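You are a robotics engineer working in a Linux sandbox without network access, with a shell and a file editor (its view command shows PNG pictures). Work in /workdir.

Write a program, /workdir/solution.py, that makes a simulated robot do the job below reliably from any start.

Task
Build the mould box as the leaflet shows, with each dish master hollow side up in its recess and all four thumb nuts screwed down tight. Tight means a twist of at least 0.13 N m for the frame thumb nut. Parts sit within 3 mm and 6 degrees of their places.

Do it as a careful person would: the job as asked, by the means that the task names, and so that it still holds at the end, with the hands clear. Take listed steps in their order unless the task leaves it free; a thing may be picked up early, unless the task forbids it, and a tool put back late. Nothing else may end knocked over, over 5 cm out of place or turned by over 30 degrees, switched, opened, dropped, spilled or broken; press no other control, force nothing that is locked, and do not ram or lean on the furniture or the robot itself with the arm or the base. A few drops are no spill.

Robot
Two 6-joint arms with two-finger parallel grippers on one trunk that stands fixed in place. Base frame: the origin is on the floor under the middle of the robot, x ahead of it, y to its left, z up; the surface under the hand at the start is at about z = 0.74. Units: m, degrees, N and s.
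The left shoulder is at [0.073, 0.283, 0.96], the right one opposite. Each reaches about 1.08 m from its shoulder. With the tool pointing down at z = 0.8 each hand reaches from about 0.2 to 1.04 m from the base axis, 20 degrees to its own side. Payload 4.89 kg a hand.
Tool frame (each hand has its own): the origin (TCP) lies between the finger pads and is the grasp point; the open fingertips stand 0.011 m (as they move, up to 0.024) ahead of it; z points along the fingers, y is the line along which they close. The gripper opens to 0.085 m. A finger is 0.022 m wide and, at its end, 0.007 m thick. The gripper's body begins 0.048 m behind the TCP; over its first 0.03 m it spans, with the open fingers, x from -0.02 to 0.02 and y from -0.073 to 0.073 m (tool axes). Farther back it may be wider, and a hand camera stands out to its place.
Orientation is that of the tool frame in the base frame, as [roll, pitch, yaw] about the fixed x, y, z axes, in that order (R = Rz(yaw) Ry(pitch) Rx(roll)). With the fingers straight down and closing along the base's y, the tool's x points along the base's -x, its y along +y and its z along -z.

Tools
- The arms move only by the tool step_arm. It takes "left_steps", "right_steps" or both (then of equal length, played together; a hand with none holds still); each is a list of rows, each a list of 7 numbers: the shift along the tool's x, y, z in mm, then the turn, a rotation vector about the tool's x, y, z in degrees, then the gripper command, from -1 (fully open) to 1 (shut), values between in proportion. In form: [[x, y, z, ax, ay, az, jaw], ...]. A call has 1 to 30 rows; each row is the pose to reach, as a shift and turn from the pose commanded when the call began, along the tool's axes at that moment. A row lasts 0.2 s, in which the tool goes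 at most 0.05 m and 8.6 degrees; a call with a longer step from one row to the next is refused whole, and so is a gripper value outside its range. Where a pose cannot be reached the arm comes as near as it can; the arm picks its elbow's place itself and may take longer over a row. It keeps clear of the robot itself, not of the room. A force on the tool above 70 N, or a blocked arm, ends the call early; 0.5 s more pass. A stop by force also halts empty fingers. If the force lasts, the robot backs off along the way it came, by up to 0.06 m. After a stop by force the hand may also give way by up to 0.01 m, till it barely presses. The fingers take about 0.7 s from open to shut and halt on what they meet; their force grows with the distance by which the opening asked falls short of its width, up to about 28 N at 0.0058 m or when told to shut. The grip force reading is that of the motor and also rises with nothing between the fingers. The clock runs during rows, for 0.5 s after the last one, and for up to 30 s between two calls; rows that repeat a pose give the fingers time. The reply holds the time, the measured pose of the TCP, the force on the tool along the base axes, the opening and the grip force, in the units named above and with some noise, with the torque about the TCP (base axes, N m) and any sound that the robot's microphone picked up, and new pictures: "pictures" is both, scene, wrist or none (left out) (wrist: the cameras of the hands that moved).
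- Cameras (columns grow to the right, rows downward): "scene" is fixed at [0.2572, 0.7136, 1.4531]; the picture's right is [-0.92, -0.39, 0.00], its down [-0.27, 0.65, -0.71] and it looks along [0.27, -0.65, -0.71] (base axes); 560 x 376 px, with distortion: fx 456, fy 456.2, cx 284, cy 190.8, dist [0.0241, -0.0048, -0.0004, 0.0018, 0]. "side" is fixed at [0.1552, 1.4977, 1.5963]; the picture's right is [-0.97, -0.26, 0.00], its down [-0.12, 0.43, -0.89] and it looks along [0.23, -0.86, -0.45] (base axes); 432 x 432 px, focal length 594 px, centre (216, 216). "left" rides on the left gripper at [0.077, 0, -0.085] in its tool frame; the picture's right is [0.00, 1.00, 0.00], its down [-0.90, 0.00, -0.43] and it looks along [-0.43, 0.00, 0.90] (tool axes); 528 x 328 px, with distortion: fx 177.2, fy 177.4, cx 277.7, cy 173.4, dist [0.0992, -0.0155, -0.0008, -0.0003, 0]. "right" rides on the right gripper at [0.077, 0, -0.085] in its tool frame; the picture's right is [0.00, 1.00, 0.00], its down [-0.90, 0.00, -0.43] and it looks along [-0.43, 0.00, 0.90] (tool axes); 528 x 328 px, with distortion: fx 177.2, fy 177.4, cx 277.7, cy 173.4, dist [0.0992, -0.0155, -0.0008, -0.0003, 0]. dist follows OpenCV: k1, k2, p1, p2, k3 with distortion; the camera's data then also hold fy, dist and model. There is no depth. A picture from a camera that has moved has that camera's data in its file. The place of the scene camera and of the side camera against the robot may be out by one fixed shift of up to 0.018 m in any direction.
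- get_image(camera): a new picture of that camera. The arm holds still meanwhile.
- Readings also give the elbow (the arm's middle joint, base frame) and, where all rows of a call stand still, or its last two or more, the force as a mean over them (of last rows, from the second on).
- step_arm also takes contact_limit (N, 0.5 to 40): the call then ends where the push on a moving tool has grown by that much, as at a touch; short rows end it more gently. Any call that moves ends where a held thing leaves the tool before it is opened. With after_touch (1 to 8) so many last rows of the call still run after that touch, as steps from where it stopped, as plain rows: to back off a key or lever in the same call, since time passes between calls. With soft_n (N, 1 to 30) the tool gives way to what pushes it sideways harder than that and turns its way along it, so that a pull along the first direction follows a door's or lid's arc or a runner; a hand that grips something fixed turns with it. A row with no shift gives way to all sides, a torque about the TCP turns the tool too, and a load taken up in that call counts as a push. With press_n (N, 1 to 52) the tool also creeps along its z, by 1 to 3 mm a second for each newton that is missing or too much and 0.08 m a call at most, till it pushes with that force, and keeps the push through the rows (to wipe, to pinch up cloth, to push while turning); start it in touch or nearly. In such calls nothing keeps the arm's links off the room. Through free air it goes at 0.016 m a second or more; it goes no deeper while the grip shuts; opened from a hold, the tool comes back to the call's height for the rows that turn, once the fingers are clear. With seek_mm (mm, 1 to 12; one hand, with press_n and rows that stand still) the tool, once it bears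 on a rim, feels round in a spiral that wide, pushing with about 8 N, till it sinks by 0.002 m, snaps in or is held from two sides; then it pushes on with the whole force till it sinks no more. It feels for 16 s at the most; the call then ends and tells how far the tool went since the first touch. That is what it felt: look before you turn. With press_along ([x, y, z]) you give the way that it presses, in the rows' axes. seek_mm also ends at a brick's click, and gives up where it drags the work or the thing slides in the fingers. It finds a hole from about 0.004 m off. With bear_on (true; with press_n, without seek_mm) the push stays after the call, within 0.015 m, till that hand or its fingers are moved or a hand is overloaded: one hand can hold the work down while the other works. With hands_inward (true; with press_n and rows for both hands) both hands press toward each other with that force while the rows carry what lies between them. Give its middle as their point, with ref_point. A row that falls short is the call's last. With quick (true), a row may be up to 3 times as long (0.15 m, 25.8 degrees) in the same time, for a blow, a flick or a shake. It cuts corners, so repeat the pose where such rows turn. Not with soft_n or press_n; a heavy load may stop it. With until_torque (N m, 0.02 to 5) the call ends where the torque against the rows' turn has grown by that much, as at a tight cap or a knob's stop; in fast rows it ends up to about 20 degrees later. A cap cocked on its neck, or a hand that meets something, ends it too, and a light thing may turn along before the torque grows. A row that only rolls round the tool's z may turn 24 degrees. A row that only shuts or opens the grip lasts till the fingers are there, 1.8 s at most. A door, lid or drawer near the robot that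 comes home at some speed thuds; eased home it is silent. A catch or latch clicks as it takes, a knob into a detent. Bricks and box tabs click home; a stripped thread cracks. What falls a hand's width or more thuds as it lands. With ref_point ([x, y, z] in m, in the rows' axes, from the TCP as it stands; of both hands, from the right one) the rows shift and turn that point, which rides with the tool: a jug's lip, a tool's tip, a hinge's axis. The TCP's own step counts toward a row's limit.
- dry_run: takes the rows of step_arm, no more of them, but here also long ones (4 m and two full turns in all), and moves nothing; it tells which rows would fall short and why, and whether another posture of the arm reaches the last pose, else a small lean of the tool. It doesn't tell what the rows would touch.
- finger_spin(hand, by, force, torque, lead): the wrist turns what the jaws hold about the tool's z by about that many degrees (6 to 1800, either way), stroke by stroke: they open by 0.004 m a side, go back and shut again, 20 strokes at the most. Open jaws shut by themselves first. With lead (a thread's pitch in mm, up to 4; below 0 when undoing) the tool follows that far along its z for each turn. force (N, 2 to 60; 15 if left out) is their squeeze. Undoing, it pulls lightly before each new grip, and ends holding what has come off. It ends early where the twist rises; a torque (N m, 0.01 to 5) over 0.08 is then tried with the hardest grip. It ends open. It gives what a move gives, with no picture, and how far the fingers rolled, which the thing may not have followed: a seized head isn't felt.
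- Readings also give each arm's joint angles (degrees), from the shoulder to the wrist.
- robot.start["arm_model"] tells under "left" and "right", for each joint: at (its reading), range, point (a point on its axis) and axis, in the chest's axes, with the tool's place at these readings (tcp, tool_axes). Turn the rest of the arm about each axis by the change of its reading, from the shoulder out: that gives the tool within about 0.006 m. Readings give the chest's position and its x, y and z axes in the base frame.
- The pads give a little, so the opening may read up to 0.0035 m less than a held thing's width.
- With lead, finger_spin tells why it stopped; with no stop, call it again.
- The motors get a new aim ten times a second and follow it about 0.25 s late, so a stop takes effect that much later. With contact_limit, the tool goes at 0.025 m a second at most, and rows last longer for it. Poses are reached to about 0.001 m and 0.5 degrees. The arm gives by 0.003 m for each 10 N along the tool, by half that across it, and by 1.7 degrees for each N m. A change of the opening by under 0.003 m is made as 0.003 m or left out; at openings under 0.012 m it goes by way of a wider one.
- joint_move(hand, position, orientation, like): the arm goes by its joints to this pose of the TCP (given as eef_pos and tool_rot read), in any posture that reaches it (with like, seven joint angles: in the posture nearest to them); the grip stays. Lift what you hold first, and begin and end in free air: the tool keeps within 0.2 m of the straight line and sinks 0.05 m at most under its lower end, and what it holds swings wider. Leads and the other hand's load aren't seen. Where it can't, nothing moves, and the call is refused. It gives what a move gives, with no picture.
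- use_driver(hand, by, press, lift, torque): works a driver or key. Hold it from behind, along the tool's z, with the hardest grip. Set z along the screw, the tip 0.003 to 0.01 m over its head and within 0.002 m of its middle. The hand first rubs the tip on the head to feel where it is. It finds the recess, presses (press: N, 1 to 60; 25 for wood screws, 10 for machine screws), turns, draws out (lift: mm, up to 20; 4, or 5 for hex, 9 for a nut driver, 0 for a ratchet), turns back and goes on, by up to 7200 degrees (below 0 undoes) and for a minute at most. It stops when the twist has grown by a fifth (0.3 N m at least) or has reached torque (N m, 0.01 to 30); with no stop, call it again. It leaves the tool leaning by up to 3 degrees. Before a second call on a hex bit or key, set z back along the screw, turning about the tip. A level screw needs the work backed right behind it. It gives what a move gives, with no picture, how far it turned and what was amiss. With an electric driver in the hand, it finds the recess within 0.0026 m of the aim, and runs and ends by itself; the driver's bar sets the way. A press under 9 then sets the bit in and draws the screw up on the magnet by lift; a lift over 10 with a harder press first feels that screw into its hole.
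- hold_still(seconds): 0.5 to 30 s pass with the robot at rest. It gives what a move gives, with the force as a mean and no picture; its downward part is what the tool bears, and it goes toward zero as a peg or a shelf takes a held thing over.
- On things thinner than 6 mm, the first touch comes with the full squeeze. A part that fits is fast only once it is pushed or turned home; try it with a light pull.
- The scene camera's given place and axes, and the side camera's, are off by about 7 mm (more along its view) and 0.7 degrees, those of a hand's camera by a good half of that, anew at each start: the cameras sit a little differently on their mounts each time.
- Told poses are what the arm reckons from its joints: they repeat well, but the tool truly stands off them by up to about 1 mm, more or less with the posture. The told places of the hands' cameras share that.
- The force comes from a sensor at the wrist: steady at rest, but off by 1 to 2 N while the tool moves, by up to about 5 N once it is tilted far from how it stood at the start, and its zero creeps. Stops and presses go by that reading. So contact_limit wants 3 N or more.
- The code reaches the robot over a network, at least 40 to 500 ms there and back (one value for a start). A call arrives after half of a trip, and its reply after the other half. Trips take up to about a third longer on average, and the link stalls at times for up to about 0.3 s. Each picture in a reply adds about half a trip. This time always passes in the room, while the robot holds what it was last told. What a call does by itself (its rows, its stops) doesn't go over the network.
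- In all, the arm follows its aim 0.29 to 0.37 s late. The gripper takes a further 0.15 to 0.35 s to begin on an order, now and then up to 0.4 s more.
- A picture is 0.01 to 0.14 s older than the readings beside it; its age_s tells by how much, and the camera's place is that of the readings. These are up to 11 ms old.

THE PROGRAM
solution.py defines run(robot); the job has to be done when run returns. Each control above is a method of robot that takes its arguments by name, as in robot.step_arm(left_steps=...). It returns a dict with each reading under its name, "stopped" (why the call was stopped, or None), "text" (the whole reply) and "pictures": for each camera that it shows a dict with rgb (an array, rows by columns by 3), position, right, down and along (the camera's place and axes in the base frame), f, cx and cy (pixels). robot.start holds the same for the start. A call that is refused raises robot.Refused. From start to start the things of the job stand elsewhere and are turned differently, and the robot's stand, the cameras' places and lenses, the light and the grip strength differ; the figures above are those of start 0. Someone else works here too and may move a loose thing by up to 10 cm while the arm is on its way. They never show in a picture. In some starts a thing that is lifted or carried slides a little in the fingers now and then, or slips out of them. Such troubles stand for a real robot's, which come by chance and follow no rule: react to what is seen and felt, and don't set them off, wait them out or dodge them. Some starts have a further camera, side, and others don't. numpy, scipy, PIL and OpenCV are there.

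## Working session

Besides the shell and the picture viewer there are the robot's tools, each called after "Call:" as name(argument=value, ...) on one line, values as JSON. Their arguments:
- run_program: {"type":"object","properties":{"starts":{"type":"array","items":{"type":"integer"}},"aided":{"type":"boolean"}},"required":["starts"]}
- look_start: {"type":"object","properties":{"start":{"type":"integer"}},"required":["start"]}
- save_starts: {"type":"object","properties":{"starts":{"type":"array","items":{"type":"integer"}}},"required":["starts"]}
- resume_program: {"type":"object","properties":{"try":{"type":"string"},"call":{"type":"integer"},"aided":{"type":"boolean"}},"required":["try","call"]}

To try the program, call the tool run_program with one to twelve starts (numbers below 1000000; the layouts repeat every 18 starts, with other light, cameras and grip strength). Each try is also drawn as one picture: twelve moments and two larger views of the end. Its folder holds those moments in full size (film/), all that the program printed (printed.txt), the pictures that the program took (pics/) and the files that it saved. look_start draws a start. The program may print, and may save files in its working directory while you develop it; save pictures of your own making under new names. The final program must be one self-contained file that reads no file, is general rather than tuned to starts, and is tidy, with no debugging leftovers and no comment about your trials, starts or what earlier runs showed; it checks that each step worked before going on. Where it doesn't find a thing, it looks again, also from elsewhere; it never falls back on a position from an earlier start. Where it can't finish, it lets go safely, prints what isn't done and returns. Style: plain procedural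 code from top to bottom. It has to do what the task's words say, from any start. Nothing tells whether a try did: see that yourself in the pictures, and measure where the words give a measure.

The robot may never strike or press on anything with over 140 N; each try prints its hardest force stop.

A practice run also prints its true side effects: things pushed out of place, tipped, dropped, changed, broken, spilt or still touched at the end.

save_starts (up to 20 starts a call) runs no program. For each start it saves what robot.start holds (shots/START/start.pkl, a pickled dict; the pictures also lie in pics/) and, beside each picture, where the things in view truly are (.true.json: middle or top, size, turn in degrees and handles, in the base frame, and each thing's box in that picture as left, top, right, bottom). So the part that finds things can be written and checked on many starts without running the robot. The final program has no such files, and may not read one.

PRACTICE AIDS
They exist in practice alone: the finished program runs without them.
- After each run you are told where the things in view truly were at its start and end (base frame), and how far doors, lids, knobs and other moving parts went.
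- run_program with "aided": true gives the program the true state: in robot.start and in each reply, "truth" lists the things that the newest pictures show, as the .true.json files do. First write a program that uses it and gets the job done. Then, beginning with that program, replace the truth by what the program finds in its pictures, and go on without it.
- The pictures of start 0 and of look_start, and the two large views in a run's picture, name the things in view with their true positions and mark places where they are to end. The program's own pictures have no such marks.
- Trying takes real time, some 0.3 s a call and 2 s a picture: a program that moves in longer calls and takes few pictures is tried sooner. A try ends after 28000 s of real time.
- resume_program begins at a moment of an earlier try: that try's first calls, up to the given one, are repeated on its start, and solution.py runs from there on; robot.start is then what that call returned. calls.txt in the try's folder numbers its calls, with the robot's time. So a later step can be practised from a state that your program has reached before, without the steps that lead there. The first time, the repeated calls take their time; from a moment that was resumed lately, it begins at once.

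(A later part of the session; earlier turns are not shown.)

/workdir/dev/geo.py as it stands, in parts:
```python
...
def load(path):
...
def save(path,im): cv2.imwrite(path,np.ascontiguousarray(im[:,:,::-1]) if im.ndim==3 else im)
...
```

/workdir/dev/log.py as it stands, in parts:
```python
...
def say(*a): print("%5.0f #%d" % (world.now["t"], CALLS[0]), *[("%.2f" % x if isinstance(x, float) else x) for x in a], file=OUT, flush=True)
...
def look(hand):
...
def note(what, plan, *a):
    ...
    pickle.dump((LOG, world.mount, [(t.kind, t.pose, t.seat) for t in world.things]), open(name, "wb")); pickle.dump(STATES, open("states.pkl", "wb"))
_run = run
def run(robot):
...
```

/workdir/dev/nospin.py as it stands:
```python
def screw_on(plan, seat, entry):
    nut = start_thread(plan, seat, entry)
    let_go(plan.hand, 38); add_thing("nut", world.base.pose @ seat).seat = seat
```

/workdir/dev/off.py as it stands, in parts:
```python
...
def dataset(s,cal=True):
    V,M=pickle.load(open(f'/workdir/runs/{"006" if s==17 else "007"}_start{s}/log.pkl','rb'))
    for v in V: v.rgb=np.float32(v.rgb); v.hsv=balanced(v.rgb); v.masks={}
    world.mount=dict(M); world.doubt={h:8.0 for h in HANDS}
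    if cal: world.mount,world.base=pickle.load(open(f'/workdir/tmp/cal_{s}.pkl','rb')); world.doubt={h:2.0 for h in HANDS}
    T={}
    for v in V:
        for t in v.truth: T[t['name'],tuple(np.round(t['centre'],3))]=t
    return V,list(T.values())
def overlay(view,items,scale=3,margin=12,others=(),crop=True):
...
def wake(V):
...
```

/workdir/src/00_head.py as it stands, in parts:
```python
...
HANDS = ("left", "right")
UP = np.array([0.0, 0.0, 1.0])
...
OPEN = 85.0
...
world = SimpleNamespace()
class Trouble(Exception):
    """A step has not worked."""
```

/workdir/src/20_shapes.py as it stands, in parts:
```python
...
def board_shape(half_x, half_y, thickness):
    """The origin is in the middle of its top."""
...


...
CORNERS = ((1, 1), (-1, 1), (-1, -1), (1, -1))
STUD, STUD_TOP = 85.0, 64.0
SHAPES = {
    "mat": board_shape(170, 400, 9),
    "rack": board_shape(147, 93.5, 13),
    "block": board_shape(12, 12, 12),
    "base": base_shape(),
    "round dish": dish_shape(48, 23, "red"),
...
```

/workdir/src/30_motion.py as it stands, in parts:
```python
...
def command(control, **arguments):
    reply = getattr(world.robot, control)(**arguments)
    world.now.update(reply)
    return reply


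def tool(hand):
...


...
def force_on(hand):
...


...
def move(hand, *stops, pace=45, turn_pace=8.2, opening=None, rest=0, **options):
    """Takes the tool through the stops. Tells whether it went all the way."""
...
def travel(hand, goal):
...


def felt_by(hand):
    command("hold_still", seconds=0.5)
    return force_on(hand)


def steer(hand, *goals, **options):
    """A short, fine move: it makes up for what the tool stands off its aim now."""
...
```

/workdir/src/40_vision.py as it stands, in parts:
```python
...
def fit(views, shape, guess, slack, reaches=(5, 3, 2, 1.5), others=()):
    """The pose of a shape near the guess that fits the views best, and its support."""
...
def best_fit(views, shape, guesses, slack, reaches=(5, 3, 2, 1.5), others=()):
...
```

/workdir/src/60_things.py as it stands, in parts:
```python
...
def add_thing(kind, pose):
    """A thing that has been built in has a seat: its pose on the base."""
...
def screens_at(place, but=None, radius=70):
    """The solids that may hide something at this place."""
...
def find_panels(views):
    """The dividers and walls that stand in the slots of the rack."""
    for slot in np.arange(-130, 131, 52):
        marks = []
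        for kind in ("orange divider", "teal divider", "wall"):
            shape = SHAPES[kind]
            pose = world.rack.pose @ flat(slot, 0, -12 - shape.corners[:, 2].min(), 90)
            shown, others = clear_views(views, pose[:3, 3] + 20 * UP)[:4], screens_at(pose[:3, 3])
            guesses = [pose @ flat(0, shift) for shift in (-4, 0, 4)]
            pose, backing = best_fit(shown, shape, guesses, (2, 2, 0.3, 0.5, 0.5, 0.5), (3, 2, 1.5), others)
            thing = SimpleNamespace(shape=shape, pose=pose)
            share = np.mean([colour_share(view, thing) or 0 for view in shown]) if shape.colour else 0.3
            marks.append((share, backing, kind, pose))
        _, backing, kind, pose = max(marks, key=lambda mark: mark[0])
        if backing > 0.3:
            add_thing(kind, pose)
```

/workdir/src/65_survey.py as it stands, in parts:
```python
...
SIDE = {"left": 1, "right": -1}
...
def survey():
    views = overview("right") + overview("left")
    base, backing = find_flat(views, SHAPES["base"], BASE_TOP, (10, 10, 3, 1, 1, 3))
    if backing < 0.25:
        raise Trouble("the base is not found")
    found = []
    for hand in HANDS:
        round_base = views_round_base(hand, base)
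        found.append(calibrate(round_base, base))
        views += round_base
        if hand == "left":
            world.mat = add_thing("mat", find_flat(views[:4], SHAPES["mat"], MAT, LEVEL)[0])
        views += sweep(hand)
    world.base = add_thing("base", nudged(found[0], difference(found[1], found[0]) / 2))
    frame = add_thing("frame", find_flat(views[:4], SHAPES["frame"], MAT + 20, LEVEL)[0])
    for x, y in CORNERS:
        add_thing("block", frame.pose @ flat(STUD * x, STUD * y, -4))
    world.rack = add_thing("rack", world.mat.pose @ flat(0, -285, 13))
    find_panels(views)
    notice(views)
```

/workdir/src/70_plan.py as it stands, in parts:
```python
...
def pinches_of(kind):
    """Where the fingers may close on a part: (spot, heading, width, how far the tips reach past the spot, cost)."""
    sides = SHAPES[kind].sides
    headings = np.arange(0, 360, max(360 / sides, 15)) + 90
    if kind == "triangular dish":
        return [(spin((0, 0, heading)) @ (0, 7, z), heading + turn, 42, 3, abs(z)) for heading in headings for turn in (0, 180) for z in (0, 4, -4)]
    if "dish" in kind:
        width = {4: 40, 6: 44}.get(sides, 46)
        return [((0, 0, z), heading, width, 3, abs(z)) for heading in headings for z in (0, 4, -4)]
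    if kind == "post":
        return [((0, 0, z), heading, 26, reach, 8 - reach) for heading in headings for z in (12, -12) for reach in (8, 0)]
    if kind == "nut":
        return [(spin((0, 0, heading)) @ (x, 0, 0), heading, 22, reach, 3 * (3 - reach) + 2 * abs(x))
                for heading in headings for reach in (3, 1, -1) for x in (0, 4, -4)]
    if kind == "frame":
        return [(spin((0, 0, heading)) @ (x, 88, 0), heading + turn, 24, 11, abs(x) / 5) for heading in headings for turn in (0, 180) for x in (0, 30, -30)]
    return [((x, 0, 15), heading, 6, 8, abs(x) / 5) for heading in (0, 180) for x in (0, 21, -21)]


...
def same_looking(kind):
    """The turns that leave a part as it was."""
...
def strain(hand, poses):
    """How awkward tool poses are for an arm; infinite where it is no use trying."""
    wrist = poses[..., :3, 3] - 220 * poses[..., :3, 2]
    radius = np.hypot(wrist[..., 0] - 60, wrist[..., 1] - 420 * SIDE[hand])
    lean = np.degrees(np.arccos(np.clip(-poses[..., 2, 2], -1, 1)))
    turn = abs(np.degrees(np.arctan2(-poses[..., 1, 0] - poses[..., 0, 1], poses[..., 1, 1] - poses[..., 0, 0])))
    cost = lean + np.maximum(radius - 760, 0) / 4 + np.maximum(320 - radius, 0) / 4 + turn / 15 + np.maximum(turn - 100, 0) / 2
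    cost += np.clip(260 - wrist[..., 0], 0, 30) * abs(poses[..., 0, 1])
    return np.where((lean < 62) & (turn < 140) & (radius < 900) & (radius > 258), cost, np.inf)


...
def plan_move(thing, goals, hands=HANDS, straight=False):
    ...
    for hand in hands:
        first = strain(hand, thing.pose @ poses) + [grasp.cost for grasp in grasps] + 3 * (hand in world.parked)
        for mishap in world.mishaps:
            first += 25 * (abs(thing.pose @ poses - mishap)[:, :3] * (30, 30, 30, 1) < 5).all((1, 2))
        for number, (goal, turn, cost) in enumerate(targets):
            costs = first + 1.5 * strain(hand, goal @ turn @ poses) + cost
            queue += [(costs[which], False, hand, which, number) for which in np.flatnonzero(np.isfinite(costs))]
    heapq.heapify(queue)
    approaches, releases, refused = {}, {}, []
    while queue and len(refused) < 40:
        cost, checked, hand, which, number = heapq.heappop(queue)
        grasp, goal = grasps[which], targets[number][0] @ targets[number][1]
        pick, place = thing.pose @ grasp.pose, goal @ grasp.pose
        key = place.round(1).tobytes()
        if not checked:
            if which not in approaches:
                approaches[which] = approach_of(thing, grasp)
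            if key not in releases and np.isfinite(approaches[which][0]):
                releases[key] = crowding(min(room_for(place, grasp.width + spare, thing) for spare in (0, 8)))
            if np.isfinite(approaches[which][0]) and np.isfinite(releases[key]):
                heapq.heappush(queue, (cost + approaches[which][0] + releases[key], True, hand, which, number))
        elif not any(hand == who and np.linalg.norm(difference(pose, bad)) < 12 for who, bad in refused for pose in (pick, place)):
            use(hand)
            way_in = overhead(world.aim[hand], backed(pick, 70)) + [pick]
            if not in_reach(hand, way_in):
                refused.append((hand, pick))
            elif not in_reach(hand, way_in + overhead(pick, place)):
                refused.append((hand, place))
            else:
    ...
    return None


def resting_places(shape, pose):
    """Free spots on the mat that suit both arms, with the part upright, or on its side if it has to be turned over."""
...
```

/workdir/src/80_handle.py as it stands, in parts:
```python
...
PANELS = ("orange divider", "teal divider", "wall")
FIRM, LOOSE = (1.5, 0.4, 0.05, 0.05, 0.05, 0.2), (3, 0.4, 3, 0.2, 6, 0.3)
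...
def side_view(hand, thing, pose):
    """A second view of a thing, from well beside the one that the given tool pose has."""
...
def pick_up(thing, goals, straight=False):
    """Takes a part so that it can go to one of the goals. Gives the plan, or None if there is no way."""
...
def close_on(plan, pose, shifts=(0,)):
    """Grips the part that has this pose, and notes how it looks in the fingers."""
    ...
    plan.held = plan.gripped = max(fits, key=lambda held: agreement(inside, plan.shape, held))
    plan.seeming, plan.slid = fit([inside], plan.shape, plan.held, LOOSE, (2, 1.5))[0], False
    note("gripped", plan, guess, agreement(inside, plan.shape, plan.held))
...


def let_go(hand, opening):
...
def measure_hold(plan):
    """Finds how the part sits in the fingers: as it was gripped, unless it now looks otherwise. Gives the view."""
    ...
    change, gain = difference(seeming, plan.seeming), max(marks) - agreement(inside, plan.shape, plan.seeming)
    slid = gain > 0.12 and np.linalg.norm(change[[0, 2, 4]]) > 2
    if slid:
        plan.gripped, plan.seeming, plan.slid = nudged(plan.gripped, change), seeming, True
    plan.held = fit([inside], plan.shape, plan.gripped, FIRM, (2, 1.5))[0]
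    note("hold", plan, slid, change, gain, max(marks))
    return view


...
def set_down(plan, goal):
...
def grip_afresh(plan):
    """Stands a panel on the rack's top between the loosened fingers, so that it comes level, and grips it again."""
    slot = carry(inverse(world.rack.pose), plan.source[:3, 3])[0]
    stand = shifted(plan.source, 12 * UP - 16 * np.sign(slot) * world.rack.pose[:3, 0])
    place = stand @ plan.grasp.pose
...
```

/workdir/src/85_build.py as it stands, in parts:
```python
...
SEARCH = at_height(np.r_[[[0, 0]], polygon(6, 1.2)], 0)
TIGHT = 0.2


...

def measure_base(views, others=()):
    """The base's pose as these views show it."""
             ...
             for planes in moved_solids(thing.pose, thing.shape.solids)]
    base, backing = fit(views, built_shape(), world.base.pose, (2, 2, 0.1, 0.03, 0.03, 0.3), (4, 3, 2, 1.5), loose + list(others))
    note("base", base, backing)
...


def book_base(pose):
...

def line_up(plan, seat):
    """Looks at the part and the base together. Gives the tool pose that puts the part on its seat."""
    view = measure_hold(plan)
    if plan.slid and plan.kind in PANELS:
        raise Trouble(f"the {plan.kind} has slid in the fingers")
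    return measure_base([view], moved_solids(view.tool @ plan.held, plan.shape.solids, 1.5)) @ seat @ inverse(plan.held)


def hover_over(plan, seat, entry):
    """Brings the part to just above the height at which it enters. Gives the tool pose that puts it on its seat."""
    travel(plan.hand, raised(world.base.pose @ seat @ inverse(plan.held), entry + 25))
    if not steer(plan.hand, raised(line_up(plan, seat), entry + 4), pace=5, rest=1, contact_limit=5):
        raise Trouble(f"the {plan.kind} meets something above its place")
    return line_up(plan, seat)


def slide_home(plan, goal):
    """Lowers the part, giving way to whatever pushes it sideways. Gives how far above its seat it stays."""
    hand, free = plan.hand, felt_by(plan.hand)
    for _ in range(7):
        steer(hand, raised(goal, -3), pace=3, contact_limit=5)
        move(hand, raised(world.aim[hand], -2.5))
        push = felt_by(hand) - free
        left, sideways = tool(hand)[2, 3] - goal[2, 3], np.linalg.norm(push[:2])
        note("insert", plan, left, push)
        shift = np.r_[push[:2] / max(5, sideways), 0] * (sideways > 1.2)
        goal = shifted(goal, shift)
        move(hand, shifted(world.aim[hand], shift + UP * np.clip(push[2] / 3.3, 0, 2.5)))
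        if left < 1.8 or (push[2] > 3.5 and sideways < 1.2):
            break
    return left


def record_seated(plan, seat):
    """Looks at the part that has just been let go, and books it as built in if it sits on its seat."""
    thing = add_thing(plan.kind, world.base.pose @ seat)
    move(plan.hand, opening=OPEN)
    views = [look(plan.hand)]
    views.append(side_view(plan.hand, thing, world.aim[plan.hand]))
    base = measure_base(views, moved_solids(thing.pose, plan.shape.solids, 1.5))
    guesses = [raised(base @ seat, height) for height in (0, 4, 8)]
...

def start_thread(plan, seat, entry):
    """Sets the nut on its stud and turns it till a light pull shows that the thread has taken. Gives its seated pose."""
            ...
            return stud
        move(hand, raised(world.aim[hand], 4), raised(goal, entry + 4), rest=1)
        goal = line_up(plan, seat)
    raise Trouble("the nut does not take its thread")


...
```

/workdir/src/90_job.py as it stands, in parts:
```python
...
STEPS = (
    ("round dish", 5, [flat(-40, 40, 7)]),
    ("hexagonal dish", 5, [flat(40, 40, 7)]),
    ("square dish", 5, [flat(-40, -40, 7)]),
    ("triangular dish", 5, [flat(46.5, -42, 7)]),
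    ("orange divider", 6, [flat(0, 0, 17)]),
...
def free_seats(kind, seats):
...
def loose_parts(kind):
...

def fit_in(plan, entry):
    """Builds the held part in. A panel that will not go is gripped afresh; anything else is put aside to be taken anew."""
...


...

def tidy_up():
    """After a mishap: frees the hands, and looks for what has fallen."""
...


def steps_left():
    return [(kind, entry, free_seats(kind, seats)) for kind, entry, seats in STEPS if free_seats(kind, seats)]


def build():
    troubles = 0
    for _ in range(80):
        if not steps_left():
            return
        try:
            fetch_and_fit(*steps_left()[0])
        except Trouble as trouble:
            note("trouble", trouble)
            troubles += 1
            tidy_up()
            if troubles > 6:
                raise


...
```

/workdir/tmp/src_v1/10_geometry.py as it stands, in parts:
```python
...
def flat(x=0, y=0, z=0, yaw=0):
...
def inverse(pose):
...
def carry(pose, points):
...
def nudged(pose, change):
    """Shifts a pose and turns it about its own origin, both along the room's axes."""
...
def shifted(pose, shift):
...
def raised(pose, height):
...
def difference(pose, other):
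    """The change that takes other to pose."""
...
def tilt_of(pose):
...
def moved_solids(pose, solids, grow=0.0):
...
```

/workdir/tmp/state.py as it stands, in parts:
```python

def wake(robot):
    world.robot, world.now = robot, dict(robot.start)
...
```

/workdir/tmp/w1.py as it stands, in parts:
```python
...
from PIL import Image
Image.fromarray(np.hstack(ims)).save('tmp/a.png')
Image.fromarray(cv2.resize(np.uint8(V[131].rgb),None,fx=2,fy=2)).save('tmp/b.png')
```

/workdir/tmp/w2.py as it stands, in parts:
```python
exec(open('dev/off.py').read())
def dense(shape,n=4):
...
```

```bash
cd /workdir && python3 - <<'EOF'
import re
def sub(f,a,b,n=1):
    s=open(f).read(); assert s.count(a)>=1,(f,a); open(f,'w').write(s.replace(a,b) if n==0 else s.replace(a,b,n))
# rack height
sub('src/20_shapes.py','board_shape(147, 93.5, 13)','board_shape(147, 93.5, 15)')
sub('src/65_survey.py','flat(0, -285, 13)','flat(0, -285, 15)')
sub('src/60_things.py','flat(slot, 0, -12 - shape','flat(slot, 0, -SLOT_DEPTH - shape')
sub('src/80_handle.py','12 * UP - 16','SLOT_DEPTH * UP - 16')
sub('src/20_shapes.py','STUD, STUD_TOP = 85.0, 64.0','STUD, STUD_TOP, SLOT_DEPTH = 85.0, 64.0, 14.0')
# planning
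sub('src/70_plan.py','''    cost += np.clip(260 - wrist[..., 0], 0, 30) * abs(poses[..., 0, 1])
    return np.where((lean < 62) & (turn < 140) & (radius < 900) & (radius > 258), cost, np.inf)''',
'''    across = -SIDE[hand] * wrist[..., 1]
    cost += np.clip(260 - wrist[..., 0], 0, 30) * abs(poses[..., 0, 1]) + np.maximum(across - 240, 0) / 3
    return np.where((lean < 62) & (turn < 140) & (radius < 900) & (radius > 258) & (across < 350), cost, np.inf)''')
sub('src/70_plan.py','''    approaches, releases, refused = {}, {}, []
    while queue and len(refused) < 40:
        cost, checked, hand, which, number = heapq.heappop(queue)
''','''    approaches, releases, refused = {}, {}, {hand: [] for hand in hands}
    while queue:
        cost, checked, hand, which, number = heapq.heappop(queue)
        if len(refused[hand]) > 40:
            continue
''')
sub('src/70_plan.py','''elif not any(hand == who and np.linalg.norm(difference(pose, bad)) < 12 for who, bad in refused for pose in (pick, place)):''','''elif not any(np.linalg.norm(difference(pose, bad)) < 12 for bad in refused[hand] for pose in (pick, place)):''')
sub('src/70_plan.py','refused.append((hand, pick))','refused[hand].append(pick)')
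sub('src/70_plan.py','refused.append((hand, place))','refused[hand].append(place)')
sub('src/70_plan.py','''    return [((x, 0, 15), heading, 6, 8, abs(x) / 5) for heading in (0, 180) for x in (0, 21, -21)]''',
'''    return [((x * way, 0, 15), 90 - 90 * way, 6, 8, cost) for way in (1, -1) for x, cost in ((0, 0), (21, 4), (-21, 15))]''')
# feeling
sub('src/30_motion.py','''    command("hold_still", seconds=0.5)
    return force_on(hand)''','''    """The force and the torque (N mm) on the tool at rest."""
    command("hold_still", seconds=0.5)
    return np.r_[force_on(hand), 1000 * np.array(world.now[hand + "_torque"])]''')
sub('src/30_motion.py','''    reply = getattr(world.robot, control)(**arguments)
''','''    try:
        reply = getattr(world.robot, control)(**arguments)
    except world.robot.Refused as refusal:
        raise Trouble(f"the robot refuses: {refusal}") from refusal
''')
s=open('src/85_build.py').read()
a=s.index('def line_up'); b=s.index('def start_thread')
s=s[:a]+'''def line_up(plan, seat):
    """Looks at the part and the base together. Gives the tool pose that puts the part on its seat."""
    view = measure_hold(plan)
    return measure_base([view], moved_solids(view.tool @ plan.held, plan.shape.solids, 1.5)) @ seat @ inverse(plan.held)


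def hover_over(plan, seat, entry):
    """Brings the part to just above the height at which it enters. Gives the tool pose that puts it on its seat."""
    travel(plan.hand, raised(world.base.pose @ seat @ inverse(plan.held), entry + 25))
    steer(plan.hand, raised(line_up(plan, seat), entry + 4), pace=5, rest=1, contact_limit=5)
    return line_up(plan, seat)


def slide_home(plan, goal, entry):
    """Lowers the part, giving way to whatever pushes it sideways. It stops where one end of a panel catches.
    Gives how far above its seat the part stays."""
    hand = plan.hand
    steer(hand, raised(goal, entry + 3), pace=8, contact_limit=5)
    free = felt_by(hand)
    for height in [entry - 3, entry - 11] * (plan.kind in PANELS and entry > 20) + [-4] * 7:
        steer(hand, raised(goal, height), pace=3, contact_limit=5)
        move(hand, raised(world.aim[hand], -2.5))
        push = felt_by(hand) - free
        left, sideways = tool(hand)[2, 3] - goal[2, 3], np.linalg.norm(push[:2])
        foot = tool(hand)[:3, :3] @ carry(plan.held, (0, 0, plan.shape.corners[:, 2].min()))
        tipping = (push[3:] - np.cross(foot, push[:3])) @ tool(hand)[:3, 1]
        note("insert", plan, left, push, tipping)
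        shift = np.r_[push[:2] / max(5, sideways), 0] * (sideways > 1.2)
        goal = shifted(goal, shift)
        move(hand, shifted(world.aim[hand], shift + UP * np.clip(push[2] / 3.3, 0, 2.5)))
        if (push[2] > 3.5 and (sideways < 1.2 or left < SEATED)) or (plan.kind in PANELS and abs(tipping) > 60):
            break
    return left


def record_seated(plan, seat):
    """Looks at the part that has just been let go, and books it as built in if it sits on its seat."""
    thing = add_thing(plan.kind, world.base.pose @ seat)
    move(plan.hand, opening=OPEN)
    views = [look(plan.hand)]
    views.append(side_view(plan.hand, thing, world.aim[plan.hand]))
    base = measure_base(views, moved_solids(thing.pose, plan.shape.solids, 1.5), (2, 2, 2, 0.3, 0.3, 0.3))
    guesses = [raised(base @ seat, height) for height in (0, 4, 8)]
    pose, backing = best_fit(views, plan.shape, guesses, (2, 2, 2, 2, 2, 3), (4, 3, 2, 1.5), screens_at(thing.pose[:3, 3], thing))
    off = difference(inverse(base) @ pose, seat)
    note("placed", plan, off, backing)
    if backing < 0.55 or np.linalg.norm(off[:2]) > 2.5 or off[2] > 3.5 or np.linalg.norm(off[3:5]) > 4:
        thing.pose = pose
        raise Trouble(f"the {plan.kind} does not sit as it should")
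    thing.seat = nudged(seat, off * (1, 1, 0, 0, 0, 1))
    book_base(nudged(world.base.pose, difference(base, world.base.pose) * (0.5, 0.5, 0, 0, 0, 0.5)))


def build_in(plan, seat, entry):
    """Sets the held part on its seat. A panel that has slid in the fingers, or will not go in, is gripped afresh."""
    hand = plan.hand
    for shift in SEARCH:
        goal = hover_over(plan, seat, entry)
        if plan.kind in PANELS and plan.slid:
            grip_afresh(plan)
            goal = hover_over(plan, seat, entry)
        left = slide_home(plan, shifted(goal, shift), entry)
        if left < SEATED or (plan.kind == "post" and left < entry - 25):
            let_go(hand, plan.grasp.width + 8)
            return record_seated(plan, seat)
        move(hand, raised(world.aim[hand], max(entry - left, 0) + 12), pace=8, rest=1)
        if plan.kind in PANELS:
            grip_afresh(plan)
    raise Trouble(f"the {plan.kind} does not go in")


'''+s[b:]
s=s.replace('def measure_base(views, others=()):','def measure_base(views, others=(), slack=(2, 2, 0.1, 0.03, 0.03, 0.3)):').replace('world.base.pose, (2, 2, 0.1, 0.03, 0.03, 0.3), (4','world.base.pose, slack, (4')
s=s.replace('TIGHT = 0.2\n','SEATED = 1.8\nTIGHT = 0.2\n')
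open('src/85_build.py','w').write(s)
s=open('src/90_job.py').read()
a=s.index('def fit_in'); b=s.index('def tidy_up')
s=s[:a]+'''def leaning(thing):
    return min(tilt_of(thing.pose @ turn) for turn in same_looking(thing.kind))


def fetch_and_fit(kind, entry, seats):
    """Builds one part of this kind in; or, where no grasp serves for that, first sets it upright on a free spot."""
    if not loose_parts(kind):
        search()
    if not loose_parts(kind):
        raise Trouble(f"no {kind} is found")
    thing = min(loose_parts(kind), key=lambda thing: thing.pose[0, 3] / 100 + leaning(thing) - thing.pose[2, 3] / 5)
    plan = None if leaning(thing) > 30 else pick_up(thing, [(world.base.pose @ seat, 0) for seat in seats], kind == "nut")
    if plan:
        note("plan", plan)
        (screw_on if kind == "nut" else build_in)(plan, inverse(world.base.pose) @ plan.goal, entry)
    else:
        plan = pick_up(thing, resting_places(thing.shape, thing.pose))
        if not plan:
            raise Trouble(f"the {kind} cannot be gripped where it lies")
        note("relay", plan)
        set_down(plan, plan.goal)


'''+s[b:]
a=s.index('def steps_left'); b=s.index('def wake')
s=s[:a]+'''def build():
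    for kind, entry, seats in STEPS:
        for _ in range(2 * len(seats) + 5):
            if free_seats(kind, seats):
                try:
                    fetch_and_fit(kind, entry, free_seats(kind, seats))
                except Trouble as trouble:
                    note("trouble", trouble)
                    tidy_up()
        if free_seats(kind, seats):
            raise Trouble(f"the {kind} could not be built in")


'''+s[b:]
open('src/90_job.py','w').write(s)
EOF
cat >> dev/log.py <<'EOF'
def search():
    world.searches = getattr(world, "searches", 0) + 1
    if world.searches > 2: raise RuntimeError("too many searches")
    say("SEARCH"); _search()
EOF
sed -i 's/^_run = run$/_run = run\n_search = search/' dev/log.py
python3 dev/mkstate.py runs/015_start17 457 && dev/build.sh dev/log.py dev/nospin.py tmp/state.py
```

```text
(no output)
```

Call:
resume_program(try="015_start17", call=457, aided=true)

```text
start 17: the program ran to its end; ended at 2014 s after 647 calls; force stops 0; side effects: none; picture: runs/018_start17/film.png
truly, at the start (base frame, m): mould box base middle [0.519, 0.104, 0.789], turned 176.0 degrees; round dish master middle [0.32, 0.356, 0.761], turned 78.0 degrees; hexagonal dish master middle [0.256, -0.072, 0.761], turned -36.0 degrees; square dish master middle [0.229, 0.462, 0.757], turned 169.0 degrees; triangular dish master middle [0.314, 0.227, 0.761], turned 163.0 degrees; orange divider middle [0.292, -0.216, 0.773], turned -89.0 degrees; teal divider middle [0.344, -0.216, 0.773], turned -89.0 degrees; grooved corner post middle [0.253, 0.255, 0.776], turned 142.0 degrees; grooved corner post middle [0.368, 0.157, 0.776], turned 104.0 degrees; grooved corner post middle [0.352, -0.103, 0.776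], turned 17.0 degrees; grooved corner post middle [0.404, -0.099, 0.776], turned -91.0 degrees; wall panel middle [0.396, -0.215, 0.775], turned -89.0 degrees; wall panel middle [0.448, -0.215, 0.775], turned -89.0 degrees; wall panel middle [0.5, -0.214, 0.775], turned -89.0 degrees; wall panel middle [0.552, -0.214, 0.775], turned -89.0 degrees; top frame middle [0.477, 0.34, 0.765], turned -89.0 degrees
truly, at the end (base frame, m): mould box base middle [0.52, 0.104, 0.789], turned 175.0 degrees; round dish master middle [0.556, 0.061, 0.773], turned 71.0 degrees; hexagonal dish master middle [0.476, 0.068, 0.777], turned -5.0 degrees; square dish master middle [0.563, 0.141, 0.773], turned 175.0 degrees; triangular dish master middle [0.483, 0.149, 0.776], turned 175.0 degrees; orange divider middle [0.519, 0.104, 0.785], turned -5.0 degrees; teal divider middle [0.52, 0.104, 0.785], turned 85.0 degrees; grooved corner post middle [0.428, 0.027, 0.795], turned 176.0 degrees; grooved corner post middle [0.612, 0.182, 0.787], turned 85.0 degrees; grooved corner post middle [0.597, 0.013, 0.788], turned -4.0 degrees; grooved corner post middle [0.442, 0.196, 0.794], turned -96.0 degrees; wall panel middle [0.513, 0.019, 0.793], turned -5.0 degrees; wall panel middle [0.527, 0.189, 0.793], turned 175.0 degrees; wall panel middle [0.435, 0.112, 0.796], turned -95.0 degrees; wall panel middle [0.605, 0.098, 0.789], turned -95.0 degrees; top frame middle [0.522, 0.104, 0.822], turned -95.0 degrees
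The mould box is built.
```

```bash
cd /workdir && grep -v "    base" runs/018_start17/notes.txt | grep -v "hold.*best" | cut -c1-150
```

```text
  839 #457 STEP wall
  850 #463   refit wall view 1 [ 395.9 -215.2  774.6] tilt 0 moved [ 0.9  1.3 -0. ] 0.87
  858 #469   gripped 2 [-0.1  0.3 -0. ] seeming [0.2 0.2 1.2] 0.86
  860 #470 plan wall left cost 14 open 22 width 6.0 heading -90 lean 0 -> heading -4 [512.7  19.3 792.4]
  876 #479   insert 45.89 [  2.    0.1   4.8  30.  470.  -10. ] 465.15 [2.6 0.1 5.1] w 6.0
  892 #487   gripped 5 [ 0.3  0.4 -0. ] seeming [ 0.1 -0.1  1.4] 0.86
  910 #497   insert 44.67 [ 0.  -0.7  0.1 70.  10.   0. ] 16.35 [ 0.5 -0.3  0.7] w 6.0
  916 #501   insert 36.27 [ -0.5  -0.2  -0.3  40.  -70.    0. ] -86.28 [0.  0.2 0.3] w 6.0
  931 #509   gripped 8 [ 2.   0.3 -0. ] seeming [ 0.  -0.3  1.1] 0.86
  938 #512   hold 9 [-0.2  0.   0. ] SLID [2.2 7.1 7.4] gain 0.37 0.83
  955 #520   gripped 11 [ 2.4  0.3 -0. ] seeming [ 0.1 -0.2  1.4] 0.85
  962 #523   hold 12 [-0.3  0.  -0. ] SLID [2.3 7.2 7.5] gain 0.33 0.82
  973 #530   insert 44.33 [  0.    0.2   0.5 -30.   10.    0. ] -4.48 [ 0.6 -0.1 -0.2] w 6.0
  978 #534   insert 36.33 [   2.4    0.1    1.2  -10.  -160.   -20. ] -30.49 [ 3.  -0.2  0.5] w 6.0
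  984 #538   insert 32.73 [   0.4    0.4    5.4   50.  -260.    10. ] -347.82 [1.  0.1 4.7] w 6.0
 1000 #546   gripped 14 [ 0.6  0.5 -0. ] seeming [ 0.1 -0.3  1.3] 0.86
 1019 #556   insert 46.03 [  1.8   0.1   4.5 -10.  480.   10. ] 467.56 [ 2.  -0.2  5.1] w 6.0
 1034 #564   gripped 17 [-0.1  0.4 -0. ] seeming [ 0.1 -0.2  1.3] 0.86
 1052 #574   insert 48.05 [  0.6   0.    4.3  30.  370.    0. ] 302.43 [ 1.5 -0.5  4.6] w 6.0
 1068 #582   gripped 20 [-0.3  0.3 -0. ] seeming [ 0.2 -0.   1.7] 0.86
 1086 #592   insert 45.46 [  1.3  -0.6   0.4 160.    0.    0. ] 78.33 [ 1.5 -0.3  0.9] w 6.0
 1101 #600   gripped 23 [-0.6  0.3 -0. ] seeming [ 0.2 -0.2  1.4] 0.86
 1120 #610   insert 44.39 [ 0.4  0.2  0.5 20.  40.  10. ] 51.51 [ 0.5 -0.5  0.4] w 6.0
 1126 #614   insert 36.69 [ -0.2   0.3   0.2 -30.  -30.   10. ] -49.27 [-0.1 -0.4  0.1] w 6.0
 1133 #618   insert 0.09 [ -3.8   0.7   6.  -20.   90.   10. ] -260.19 [-3.7  0.   5.9] w 6.0
 1146 #626   placed [-1.2 -0.4 -1.5 -0.6  0.3 -0.1] 0.88 [ 0.9 -0.5  0.5] w 85.3
 1146 #626 STEP wall
 1160 #632   refit wall view 29 [ 447.8 -214.8  774.1] tilt 0 moved [ 0.7  1.3 -0. ] 0.92
 1168 #638   gripped 30 [ 0.   0.3 -0. ] seeming [ 0.2 -0.3  2.1] 0.84
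 1170 #639 plan wall left cost 14 open 22 width 6.0 heading 90 lean 0 -> heading -4 [525.9 188.9 791.8]
 1186 #648   insert 44.88 [  0.8   0.   -0.1  10.  100.  -20. ] 147.23 [ 0.9 -0.7  0.4] w 6.0
 1202 #656   gripped 33 [-0.9  0.3 -0. ] seeming [ 0.2 -0.1  1.8] 0.85
 1220 #666   insert 44.38 [ -0.4  -0.5   0.2  90.  -60.  -10. ] -76.95 [ 0.1 -0.8  0.1] w 6.0
 1236 #674   gripped 36 [-0.8  0.4 -0. ] seeming [0.3 0.2 1.9] 0.85
 1255 #684   insert 44.81 [  1.    0.4   0.4 -40.  120.    0. ] 161.50 [ 0.8 -0.2  0.7] w 6.0
 1270 #692   gripped 39 [-1.5  0.4 -0. ] seeming [0.3 0.1 1.9] 0.85
 1289 #702   insert 48.22 [  0.7   0.3   4.7 -20.  380.   40. ] 310.12 [1.3 0.  4.8] w 6.0
 1304 #710   gripped 42 [ 2.3  0.5 -0. ] seeming [ 0.2 -0.1  1.8] 0.85
 1312 #713   hold 43 [-0.1  0.  -0. ] SLID [8.5 2.7 5.9] gain 0.26 0.78
 1315 #715   hold 44 [-0.2  0.  -0. ] SLID [-8.8  0.5 -3. ] gain 0.13 0.87
 1329 #721   gripped 45 [ 2.1  0.4 -0. ] seeming [0.2 0.1 1.8] 0.84
 1336 #724   hold 46 [ 0.4 -0.  -0. ] SLID [0.4 6.8 8.3] gain 0.36 0.86
 1347 #731   insert 44.76 [  -0.1   -0.5    0.1   40.  -110.    30. ] -112.83 [ 0.5 -0.7  0.1] w 6.0
 1363 #739   gripped 48 [-0.7  0.3 -0. ] seeming [0.3 0.  1.9] 0.85
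 1382 #749   insert 48.03 [  0.6   2.4   3.  -10.  -10.    0. ] -55.73 [1.4 1.7 3.3] w 6.0
 1388 #753   insert 36.03 [  0.3   1.3   0.4  30.  -60.   10. ] -55.76 [1.1 0.6 0.7] w 6.0
 1396 #757   insert -0.47 [ 1.4  1.2  5.   0.  50.  10. ] 9.07 [2.2 0.5 5.3] w 6.0
 1409 #765   placed [ 0.3  0.3 -1.4  0.3  0.3 -0. ] 0.89 [ 0.6 -0.8 -0.1] w 84.8
 1409 #765 STEP wall
 1422 #771   refit wall view 54 [ 499.4 -214.6  774.6] tilt 0 moved [0.2 1.  0. ] 0.86
 1430 #777   gripped 55 [-0.3  0.4  0. ] seeming [0.4 0.8 1.7] 0.85
 1432 #778 plan wall left cost 22 open 22 width 6.0 heading 90 lean 0 -> heading 86 [434.6 110.6 795.4]
 1448 #787   insert 45.40 [  1.4  -1.2   0.1 190.  160.  -10. ] -241.51 [ 1.  -1.6  0.2] w 6.0
 1463 #795   gripped 58 [-0.   0.4 -0. ] seeming [0.3 0.4 1.7] 0.85
 1482 #805   insert 43.72 [ -0.1   0.2   0.1 -40.   10.   20. ] 50.29 [ 0.1 -0.8 -0.2] w 6.0
 1487 #809   insert 36.52 [ -1.4   0.3   0.3 -50.   70.   80. ] 63.83 [-1.2 -0.7  0. ] w 6.0
 1503 #817   gripped 61 [-0.9  0.5  0. ] seeming [0.2 0.4 1.3] 0.86
 1521 #827   insert 44.75 [  -1.4    0.     0.2  -50.  -220.    20. ] 23.11 [-0.6 -0.9 -0.1] w 6.0
 1527 #831   insert 35.95 [  -0.5   -0.4    0.1 -100.   -60.     0. ] 68.16 [ 0.3 -1.3 -0.2] w 6.0
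 1542 #839   gripped 64 [-1.1  0.3 -0. ] seeming [0.3 0.3 1.6] 0.85
 1560 #849   insert 44.17 [   0.5   -0.1    0.5  -40.  -160.    40. ] 14.58 [ 1.4 -1.   0.5] w 6.0
 1566 #853   insert 37.57 [   2.2   -0.6    0.7    0.  -220.   160. ] -51.85 [ 3.1 -1.5  0.7] w 6.0
 1573 #857   insert 0.07 [ -1.3  -0.6   4.9 150.  -80.   40. ] -294.13 [-0.4 -1.5  4.9] w 6.0
 1588 #865   placed [ 0.8  0.7  1.2 -0.4  0.9 -0.2] 0.94 [ 0.  -0.4  0.3] w 84.8
 1588 #865 STEP wall
 1602 #872   refit wall view 70 [ 550.8 -213.7  774.9] tilt 0 moved [-0.   0.6  0. ] 0.89
 1610 #878   gripped 71 [-0.1 -0.6  0. ] seeming [ 0.1 -0.   0.5] 0.86
 1612 #879 plan wall right cost 23 open 22 width 6.0 heading -90 lean 0 -> heading -95 [603.9  97.1 788.7]
 1628 #888   insert 44.94 [  0.4  -0.3  -0.2   0.  -10.  -20. ] 20.33 [ 1.3  0.3 -1.1] w 6.0
 1634 #892   insert 36.14 [ 1.2 -0.1  0.4  0.  20.  50. ] -13.15 [ 2.1  0.5 -0.5] w 6.0
 1641 #896   insert 0.74 [  -0.7    0.3    5.  -210.     0.    30. ] -323.73 [0.2 0.9 4.1] w 6.0
 1655 #904   placed [-0.3 -0.4 -0.7  0.2 -0.1  0. ] 0.88 [ 1.1  0.3 -0.7] w 85.3
 1655 #904 STEP frame
 1667 #911   refit frame view 77 [476.3 340.5 764.9] tilt 0 moved [ 0.2 -0.5  0. ] 0.84
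 1676 #917   gripped 78 [-0.   0.3 -0. ] seeming [-0.1 -0.1  0.1] 0.72
 1678 #918 plan frame left cost 11 open 40 width 24.0 heading 1 lean 0 -> heading -5 [520.3 104.4 821.1]
 1695 #927   insert 0.62 [ -1.9   0.8   8.7  20.  280.  -30. ] 236.32 [-0.9  0.1  7.7] w 23.5
 1706 #935   placed [0.  0.1 0.7 0.3 0.1 0.2] 0.82 [ 0.3 -0.8  0.6] w 85.3
 1706 #935 STEP nut
 1720 #941   refit nut view 84 [260.9 385.  755. ] tilt 0 moved [-0.1 -0.8  0. ] 0.80
 1731 #947   gripped 85 [-0.7  0.1 -0. ] seeming [ 0.1 -0.3 -0.7] 0.76
 1733 #948 relay nut left cost 74 open 38 width 21.3 heading -11 lean 15 -> heading -0 [307.9 208.7 755. ]
 1749 #955 STEP nut
 1760 #961   refit nut view 88 [308.  208.8 755.1] tilt 0 moved [-0.4 -0.2  0.1] 0.84
 1770 #967   gripped 89 [-0.6  0.1 -0. ] seeming [-0.1  0.1 -1.6] 0.77
 1773 #968 plan nut left cost 13 open 38 width 21.3 heading -3 lean 0 -> heading -5 [443.2 196.  834.1]
 1784 #974   touch 6.44 [ 0.8 -0.3  0.8] w 21.3
 1789 #975   turned 6.14 [-5.  -2.1  4.7] w 21.3
 1792 #977   pull 3.20 6.14 [-3.5 -1.6 -3.1] w 21.3
 1799 #981 STEP nut
 1812 #987   refit nut view 93 [366.4  58.3 755. ] tilt 0 moved [ 1.  -0.3 -0.2] 0.84
 1822 #993   gripped 94 [-0.5  0.1 -0. ] seeming [ 0.2 -0.4 -2.2] 0.79
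 1824 #994 plan nut left cost 13 open 38 width 22.0 heading 4 lean 0 -> heading -5 [429.3  26.6 834.7]
 1834 #1000   touch 6.38 [ 1.1  0.1 -1.2] w 22.0
 1840 #1001   turned 6.08 [ 0.7 -3.9  2.4] w 22.0
 1843 #1003   pull 4.50 6.18 [ 2.3 -5.2 -4.8] w 22.0
 1850 #1007 STEP nut
 1862 #1013   refit nut view 98 [506.  370.5 755. ] tilt 0 moved [-1.1  0.3 -0.1] 0.84
 1872 #1019   gripped 99 [-0.7  0.1 -0. ] seeming [-0.1  0.1 -2.1] 0.80
 1874 #1020 plan nut left cost 14 open 38 width 22.0 heading 2 lean 0 -> heading 10 [598.6  12.6 828. ]
 1887 #1026   touch 5.76 [ 0.4 -0.3  1.3] w 22.0
 1892 #1027   turned 5.46 [-0.1  0.5  3.5] w 22.0
 1895 #1029   pull 5.70 5.46 [-0.5 -0.9 -5.3] w 22.0
 1902 #1033 STEP nut
 1929 #1062   refit nut view 103 [236.6 167.3 746. ] tilt 0 moved [-0.5 -0.4 -3.5] 0.80
 1939 #1068   gripped 104 [-0.9 -0.2 -0. ] seeming [-0.3  0.4 -0.2] 0.81
 1942 #1069 relay nut right cost 21 open 38 width 21.5 heading 0 lean 0 -> heading 15 [288.8 108.5 755. ]
 1957 #1076 STEP nut
 1971 #1083   refit nut view 107 [288.2 109.7 755.1] tilt 0 moved [-0.3  1.   0.1] 0.85
 1981 #1089   gripped 108 [-0.6  0.1 -0. ] seeming [-0.3  0.3 -2. ] 0.79
 1983 #1090 plan nut left cost 13 open 38 width 22.0 heading 10 lean 0 -> heading -5 [612.5 182.  827.4]
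 1995 #1096   touch 6.56 [-0.2 -0.7  0.6] w 21.5
 2001 #1097   turned 6.26 [-4.7  2.7  4.1] w 21.5
 2004 #1099   pull 2.50 6.76 [-3.2  1.6 -1.9] w 21.5
```

```bash
cd /workdir && cat > tmp/w3.py <<'EOF'
exec(open('dev/off.py').read())
run=sys.argv[1]
V,world.mount,TH=pickle.load(open(run+'/log.pkl','rb')); world.doubt={h:2.0 for h in HANDS}
ims=[]
for i in map(int,sys.argv[2:]):
    v=wake([V[i]])[0]
    world.things=[]
    items=[]
    if hasattr(v,'held'): items.append((SHAPES[v.kind],v.tool@v.held))
    if hasattr(v,'base'):
        items+=[(SHAPES[k],v.base@s) for k,p,s in TH if k=='post' and s is not None]
        oth=moved_solids(v.tool@v.held,SHAPES[v.kind].solids,-0.3) if hasattr(v,'held') else ()
    else: oth=()
    im=overlay(v,items,scale=6,crop=False,others=oth)
    c=int(v.lens[0,2]*6)
    im=im[0:6*110,c-150:c+150].copy(); cv2.putText(im,str(i),(2,14),0,0.5,(255,255,0),1); ims.append(im)
from PIL import Image
Image.fromarray(np.hstack(ims)).save('tmp/a.png')
EOF
python3 tmp/w3.py runs/018_start17 3 4 16 19 25; grep "    base\|hold" runs/018_start17/notes.txt | head -12 | cut -c1-120
```

```text
  865 #472   hold 3 [-0.   0.1 -0. ] best [ 2.1  9.2 -9.3] gain 0.04 0.83
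  865 #472     base [ 0.   0.4  0.1  0.   0.  -0.1] 0.82
  868 #474   hold 4 [-0.   0.1 -0. ] best [3.4 6.8 7.4] gain 0.04 0.82
  868 #474     base [ 0.3  0.7  0.1 -0.   0.  -0.1] 0.82
  899 #490   hold 6 [ 0.  0. -0.] best [ 0.2  1.1 -0.6] gain 0.00 0.81
  899 #490     base [ 0.1  0.8  0.1  0.   0.  -0.1] 0.82
  902 #492   hold 7 [-0.  0. -0.] best [3.7 7.6 7.8] gain 0.02 0.83
  902 #492     base [ 0.5  0.5  0.1 -0.   0.  -0.1] 0.82
  938 #512   hold 9 [-0.2  0.   0. ] SLID [2.2 7.1 7.4] gain 0.37 0.83
  938 #512     base [ 0.   0.6  0.1  0.   0.  -0.1] 0.83
  941 #514   hold 10 [-0.2  0.  -0. ] best [ 0.6  9.3 -9.5] gain 0.06 0.87
  941 #514     base [ 0.6  0.6  0.1 -0.   0.  -0.1] 0.82
```

View /workdir/tmp/a.png

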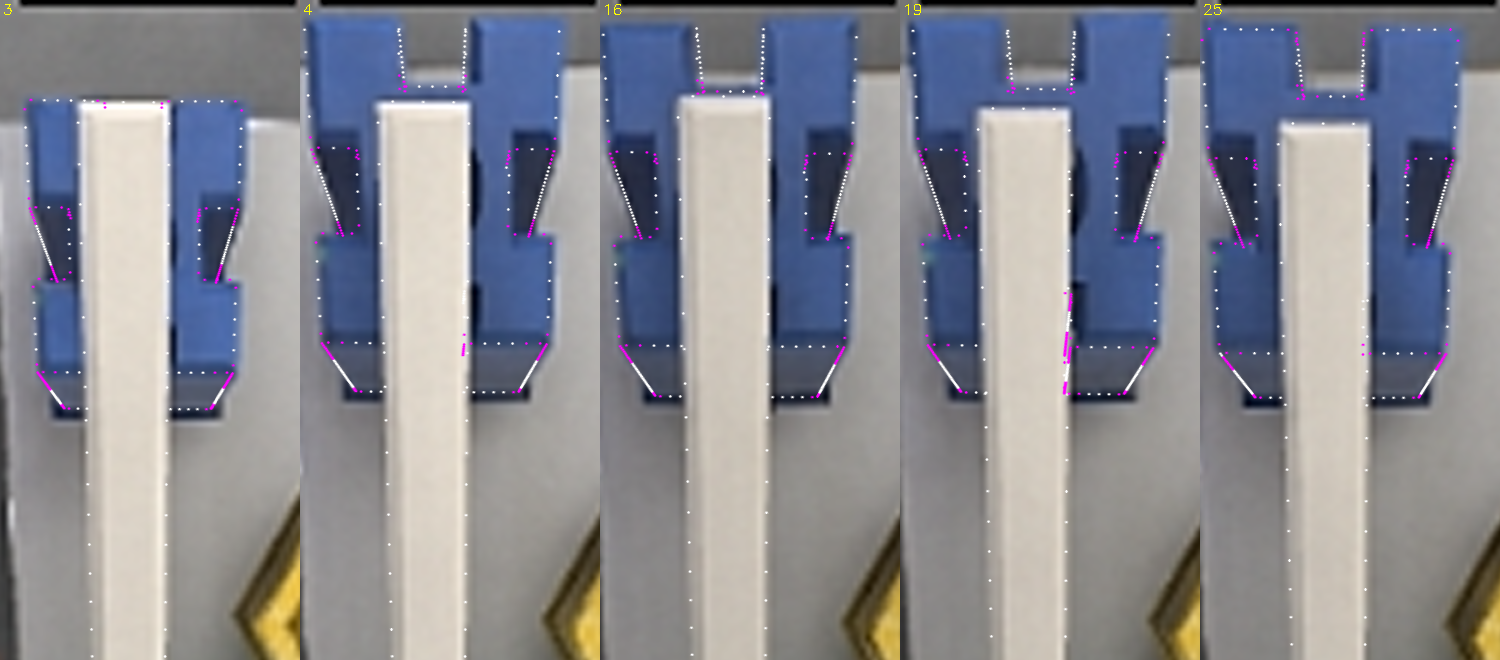

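```bash
cd /workdir && cat > dev/ed.py <<'EOF'
def sub(f,a,b):
    f='/workdir/src/'+f; s=open(f).read(); assert s.count(a)==1,(f,s.count(a),a); open(f,'w').write(s.replace(a,b))
def func(f,name,text):
    """replace top-level def name in file f by text"""
    import re
    f='/workdir/src/'+f; s=open(f).read(); m=re.search(r'^(@cache\n)?def %s\(.*?(?=^\S|\Z)'%name,s.replace('\n\n\n','\n\n\n'),re.S|re.M)
    a=m.start(); body=s.index('\n',s.index('def '+name,a))+1; n=re.search(r'^\S',s[body:],re.M); b=body+n.start() if n else len(s)
    open(f,'w').write(s[:a]+(text.strip('\n')+('\n\n\n' if n else '\n') if text else '')+s[b:])
EOF
python3 - <<'EOF'
exec(open('/workdir/dev/ed.py').read())
sub('70_plan.py','''    return [((x * way, 0, 15), 90 - 90 * way, 6, 8, cost) for way in (1, -1) for x, cost in ((0, 0), (21, 4), (-21, 15))]''',
'''    return [((-21, 0, 15), 0, 6, 8, 0), ((21, 0, 15), 180, 6, 8, 0)]''')
sub('80_handle.py','''    slid = gain > 0.12 and np.linalg.norm(change[[0, 2, 4]]) > 2
    if slid:
        plan.gripped, plan.seeming, plan.slid = nudged(plan.gripped, change), seeming, True
''','''    plan.slid = gain > 0.12 and np.linalg.norm(change[[0, 2, 4]]) > 2
    if plan.slid and plan.kind not in PANELS:
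        plan.gripped, plan.seeming = nudged(plan.gripped, change), seeming
''')
sub('80_handle.py','note("hold", plan, slid,','note("hold", plan, plan.slid,')
sub('80_handle.py','plan.seeming, plan.slid = fit([inside], plan.shape, plan.held, LOOSE, (2, 1.5))[0], False','plan.seeming = fit([inside], plan.shape, plan.held, LOOSE, (2, 1.5))[0]')
func('85_build.py','hover_over','''
def hover_over(plan, seat, entry):
    """Brings the part to just above the height at which it enters. Gives the tool pose that puts it on its seat,
    or None if it meets something on the way."""
    travel(plan.hand, raised(world.base.pose @ seat @ inverse(plan.held), entry + 25))
    if steer(plan.hand, raised(line_up(plan, seat), entry + 4), pace=5, rest=1, contact_limit=5):
        return line_up(plan, seat)
    note("met", plan)
    return None
''')
func('85_build.py','slide_home','''
def slide_home(plan, goal, entry):
    """Lowers the part, giving way to whatever pushes it sideways. Where one end of a wall catches on its post,
    the wall is shifted toward the other. Gives how far above its seat the part stays."""
    hand, left = plan.hand, entry + 3
    steer(hand, raised(goal, left), pace=8, contact_limit=5)
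    free = felt_by(hand)
    for _ in range(9):
        entering = plan.kind == "wall" and left > entry - 8
        steer(hand, raised(goal, left - 6 if entering else -4), pace=3, contact_limit=5)
        move(hand, raised(world.aim[hand], -2.5))
        push = felt_by(hand) - free
        left, sideways = tool(hand)[2, 3] - goal[2, 3], np.linalg.norm(push[:2])
        lever = push[3:] @ tool(hand)[:3, 1] / max(push[2], 1) - plan.held[0, 3]
        note("insert", plan, left, push[:3], lever)
        shift = np.r_[push[:2] / max(5, sideways), 0] * (sideways > 1.2)
        goal = shifted(goal, shift)
        if entering and push[2] > 2.5 and abs(lever) > 45 and left > entry - 8:
            goal, left = shifted(goal, -0.6 * np.sign(lever) * goal[:3, 0]), entry + 3
            steer(hand, raised(tool(hand), 6), raised(goal, left), pace=4)
            continue
        move(hand, shifted(world.aim[hand], shift + UP * np.clip(push[2] / 3.3, 0, 2.5)))
        if push[2] > 3.5 and (sideways < 1.2 or left < SEATED):
            break
    return left
''')
func('85_build.py','build_in','''
def build_in(plan, seat, entry):
    """Sets the held part on its seat. A panel that has slid in the fingers, or will not go in, is gripped afresh."""
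    hand = plan.hand
    for shift in SEARCH:
        goal = hover_over(plan, seat, entry)
        if plan.kind in PANELS and plan.slid:
            grip_afresh(plan)
            goal = hover_over(plan, seat, entry)
        left = entry + 25 if goal is None else slide_home(plan, shifted(goal, shift), entry)
        if left < SEATED or (plan.kind == "post" and left < entry - 25):
            let_go(hand, plan.grasp.width + 8)
            return record_seated(plan, seat)
        move(hand, raised(world.aim[hand], max(entry - left, 0) + 12), pace=8, rest=1)
        if plan.kind in PANELS:
            grip_afresh(plan)
    raise Trouble(f"the {plan.kind} does not go in")
''')
sub('85_build.py','''    goal = hover_over(plan, seat, entry)
    for shift in SEARCH:
        free, goal = felt_by(hand), shifted(goal, shift)
''','''    for shift in SEARCH:
        goal = hover_over(plan, seat, entry)
        if goal is None:
            break
        free, goal = felt_by(hand), shifted(goal, shift)
''')
sub('85_build.py','''        move(hand, raised(world.aim[hand], 4), raised(goal, entry + 4), rest=1)
        goal = line_up(plan, seat)
''','''        move(hand, raised(world.aim[hand], 10))
''')
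EOF
dev/build.sh dev/log.py dev/nospin.py; sed -n '/^def start_thread/,/^def spin_down/p' src/85_build.py
```

```text
def start_thread(plan, seat, entry):
    """Sets the nut on its stud and turns it till a light pull shows that the thread has taken. Gives its seated pose."""
    hand = plan.hand
    for shift in SEARCH:
        goal = hover_over(plan, seat, entry)
        if goal is None:
            break
        free, goal = felt_by(hand), shifted(goal, shift)
        steer(hand, raised(goal, entry + 2), raised(goal, -1), pace=2, contact_limit=3)
        note("touch", plan, tool(hand)[2, 3] - goal[2, 3])
        start, nut = raised(world.aim[hand], -1), goal @ plan.held
        stud = make_pose(nut[:3, 3], world.base.pose[:3, :3])
        move(hand, *(stud @ flat(0, 0, -turn / 360, -turn) @ inverse(stud) @ start for turn in range(0, 89, 8)))
        note("turned", plan, tool(hand)[2, 3] - goal[2, 3])
        move(hand, raised(world.aim[hand], 3))
        pull = free[2] - felt_by(hand)[2]
        note("pull", plan, pull, tool(hand)[2, 3] - goal[2, 3])
        if pull > 1.8:
            move(hand, raised(world.aim[hand], -pull / 3))
            return stud
        move(hand, raised(world.aim[hand], 10))
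    raise Trouble("the nut does not take its thread")


def spin_down(hand, nut):
```

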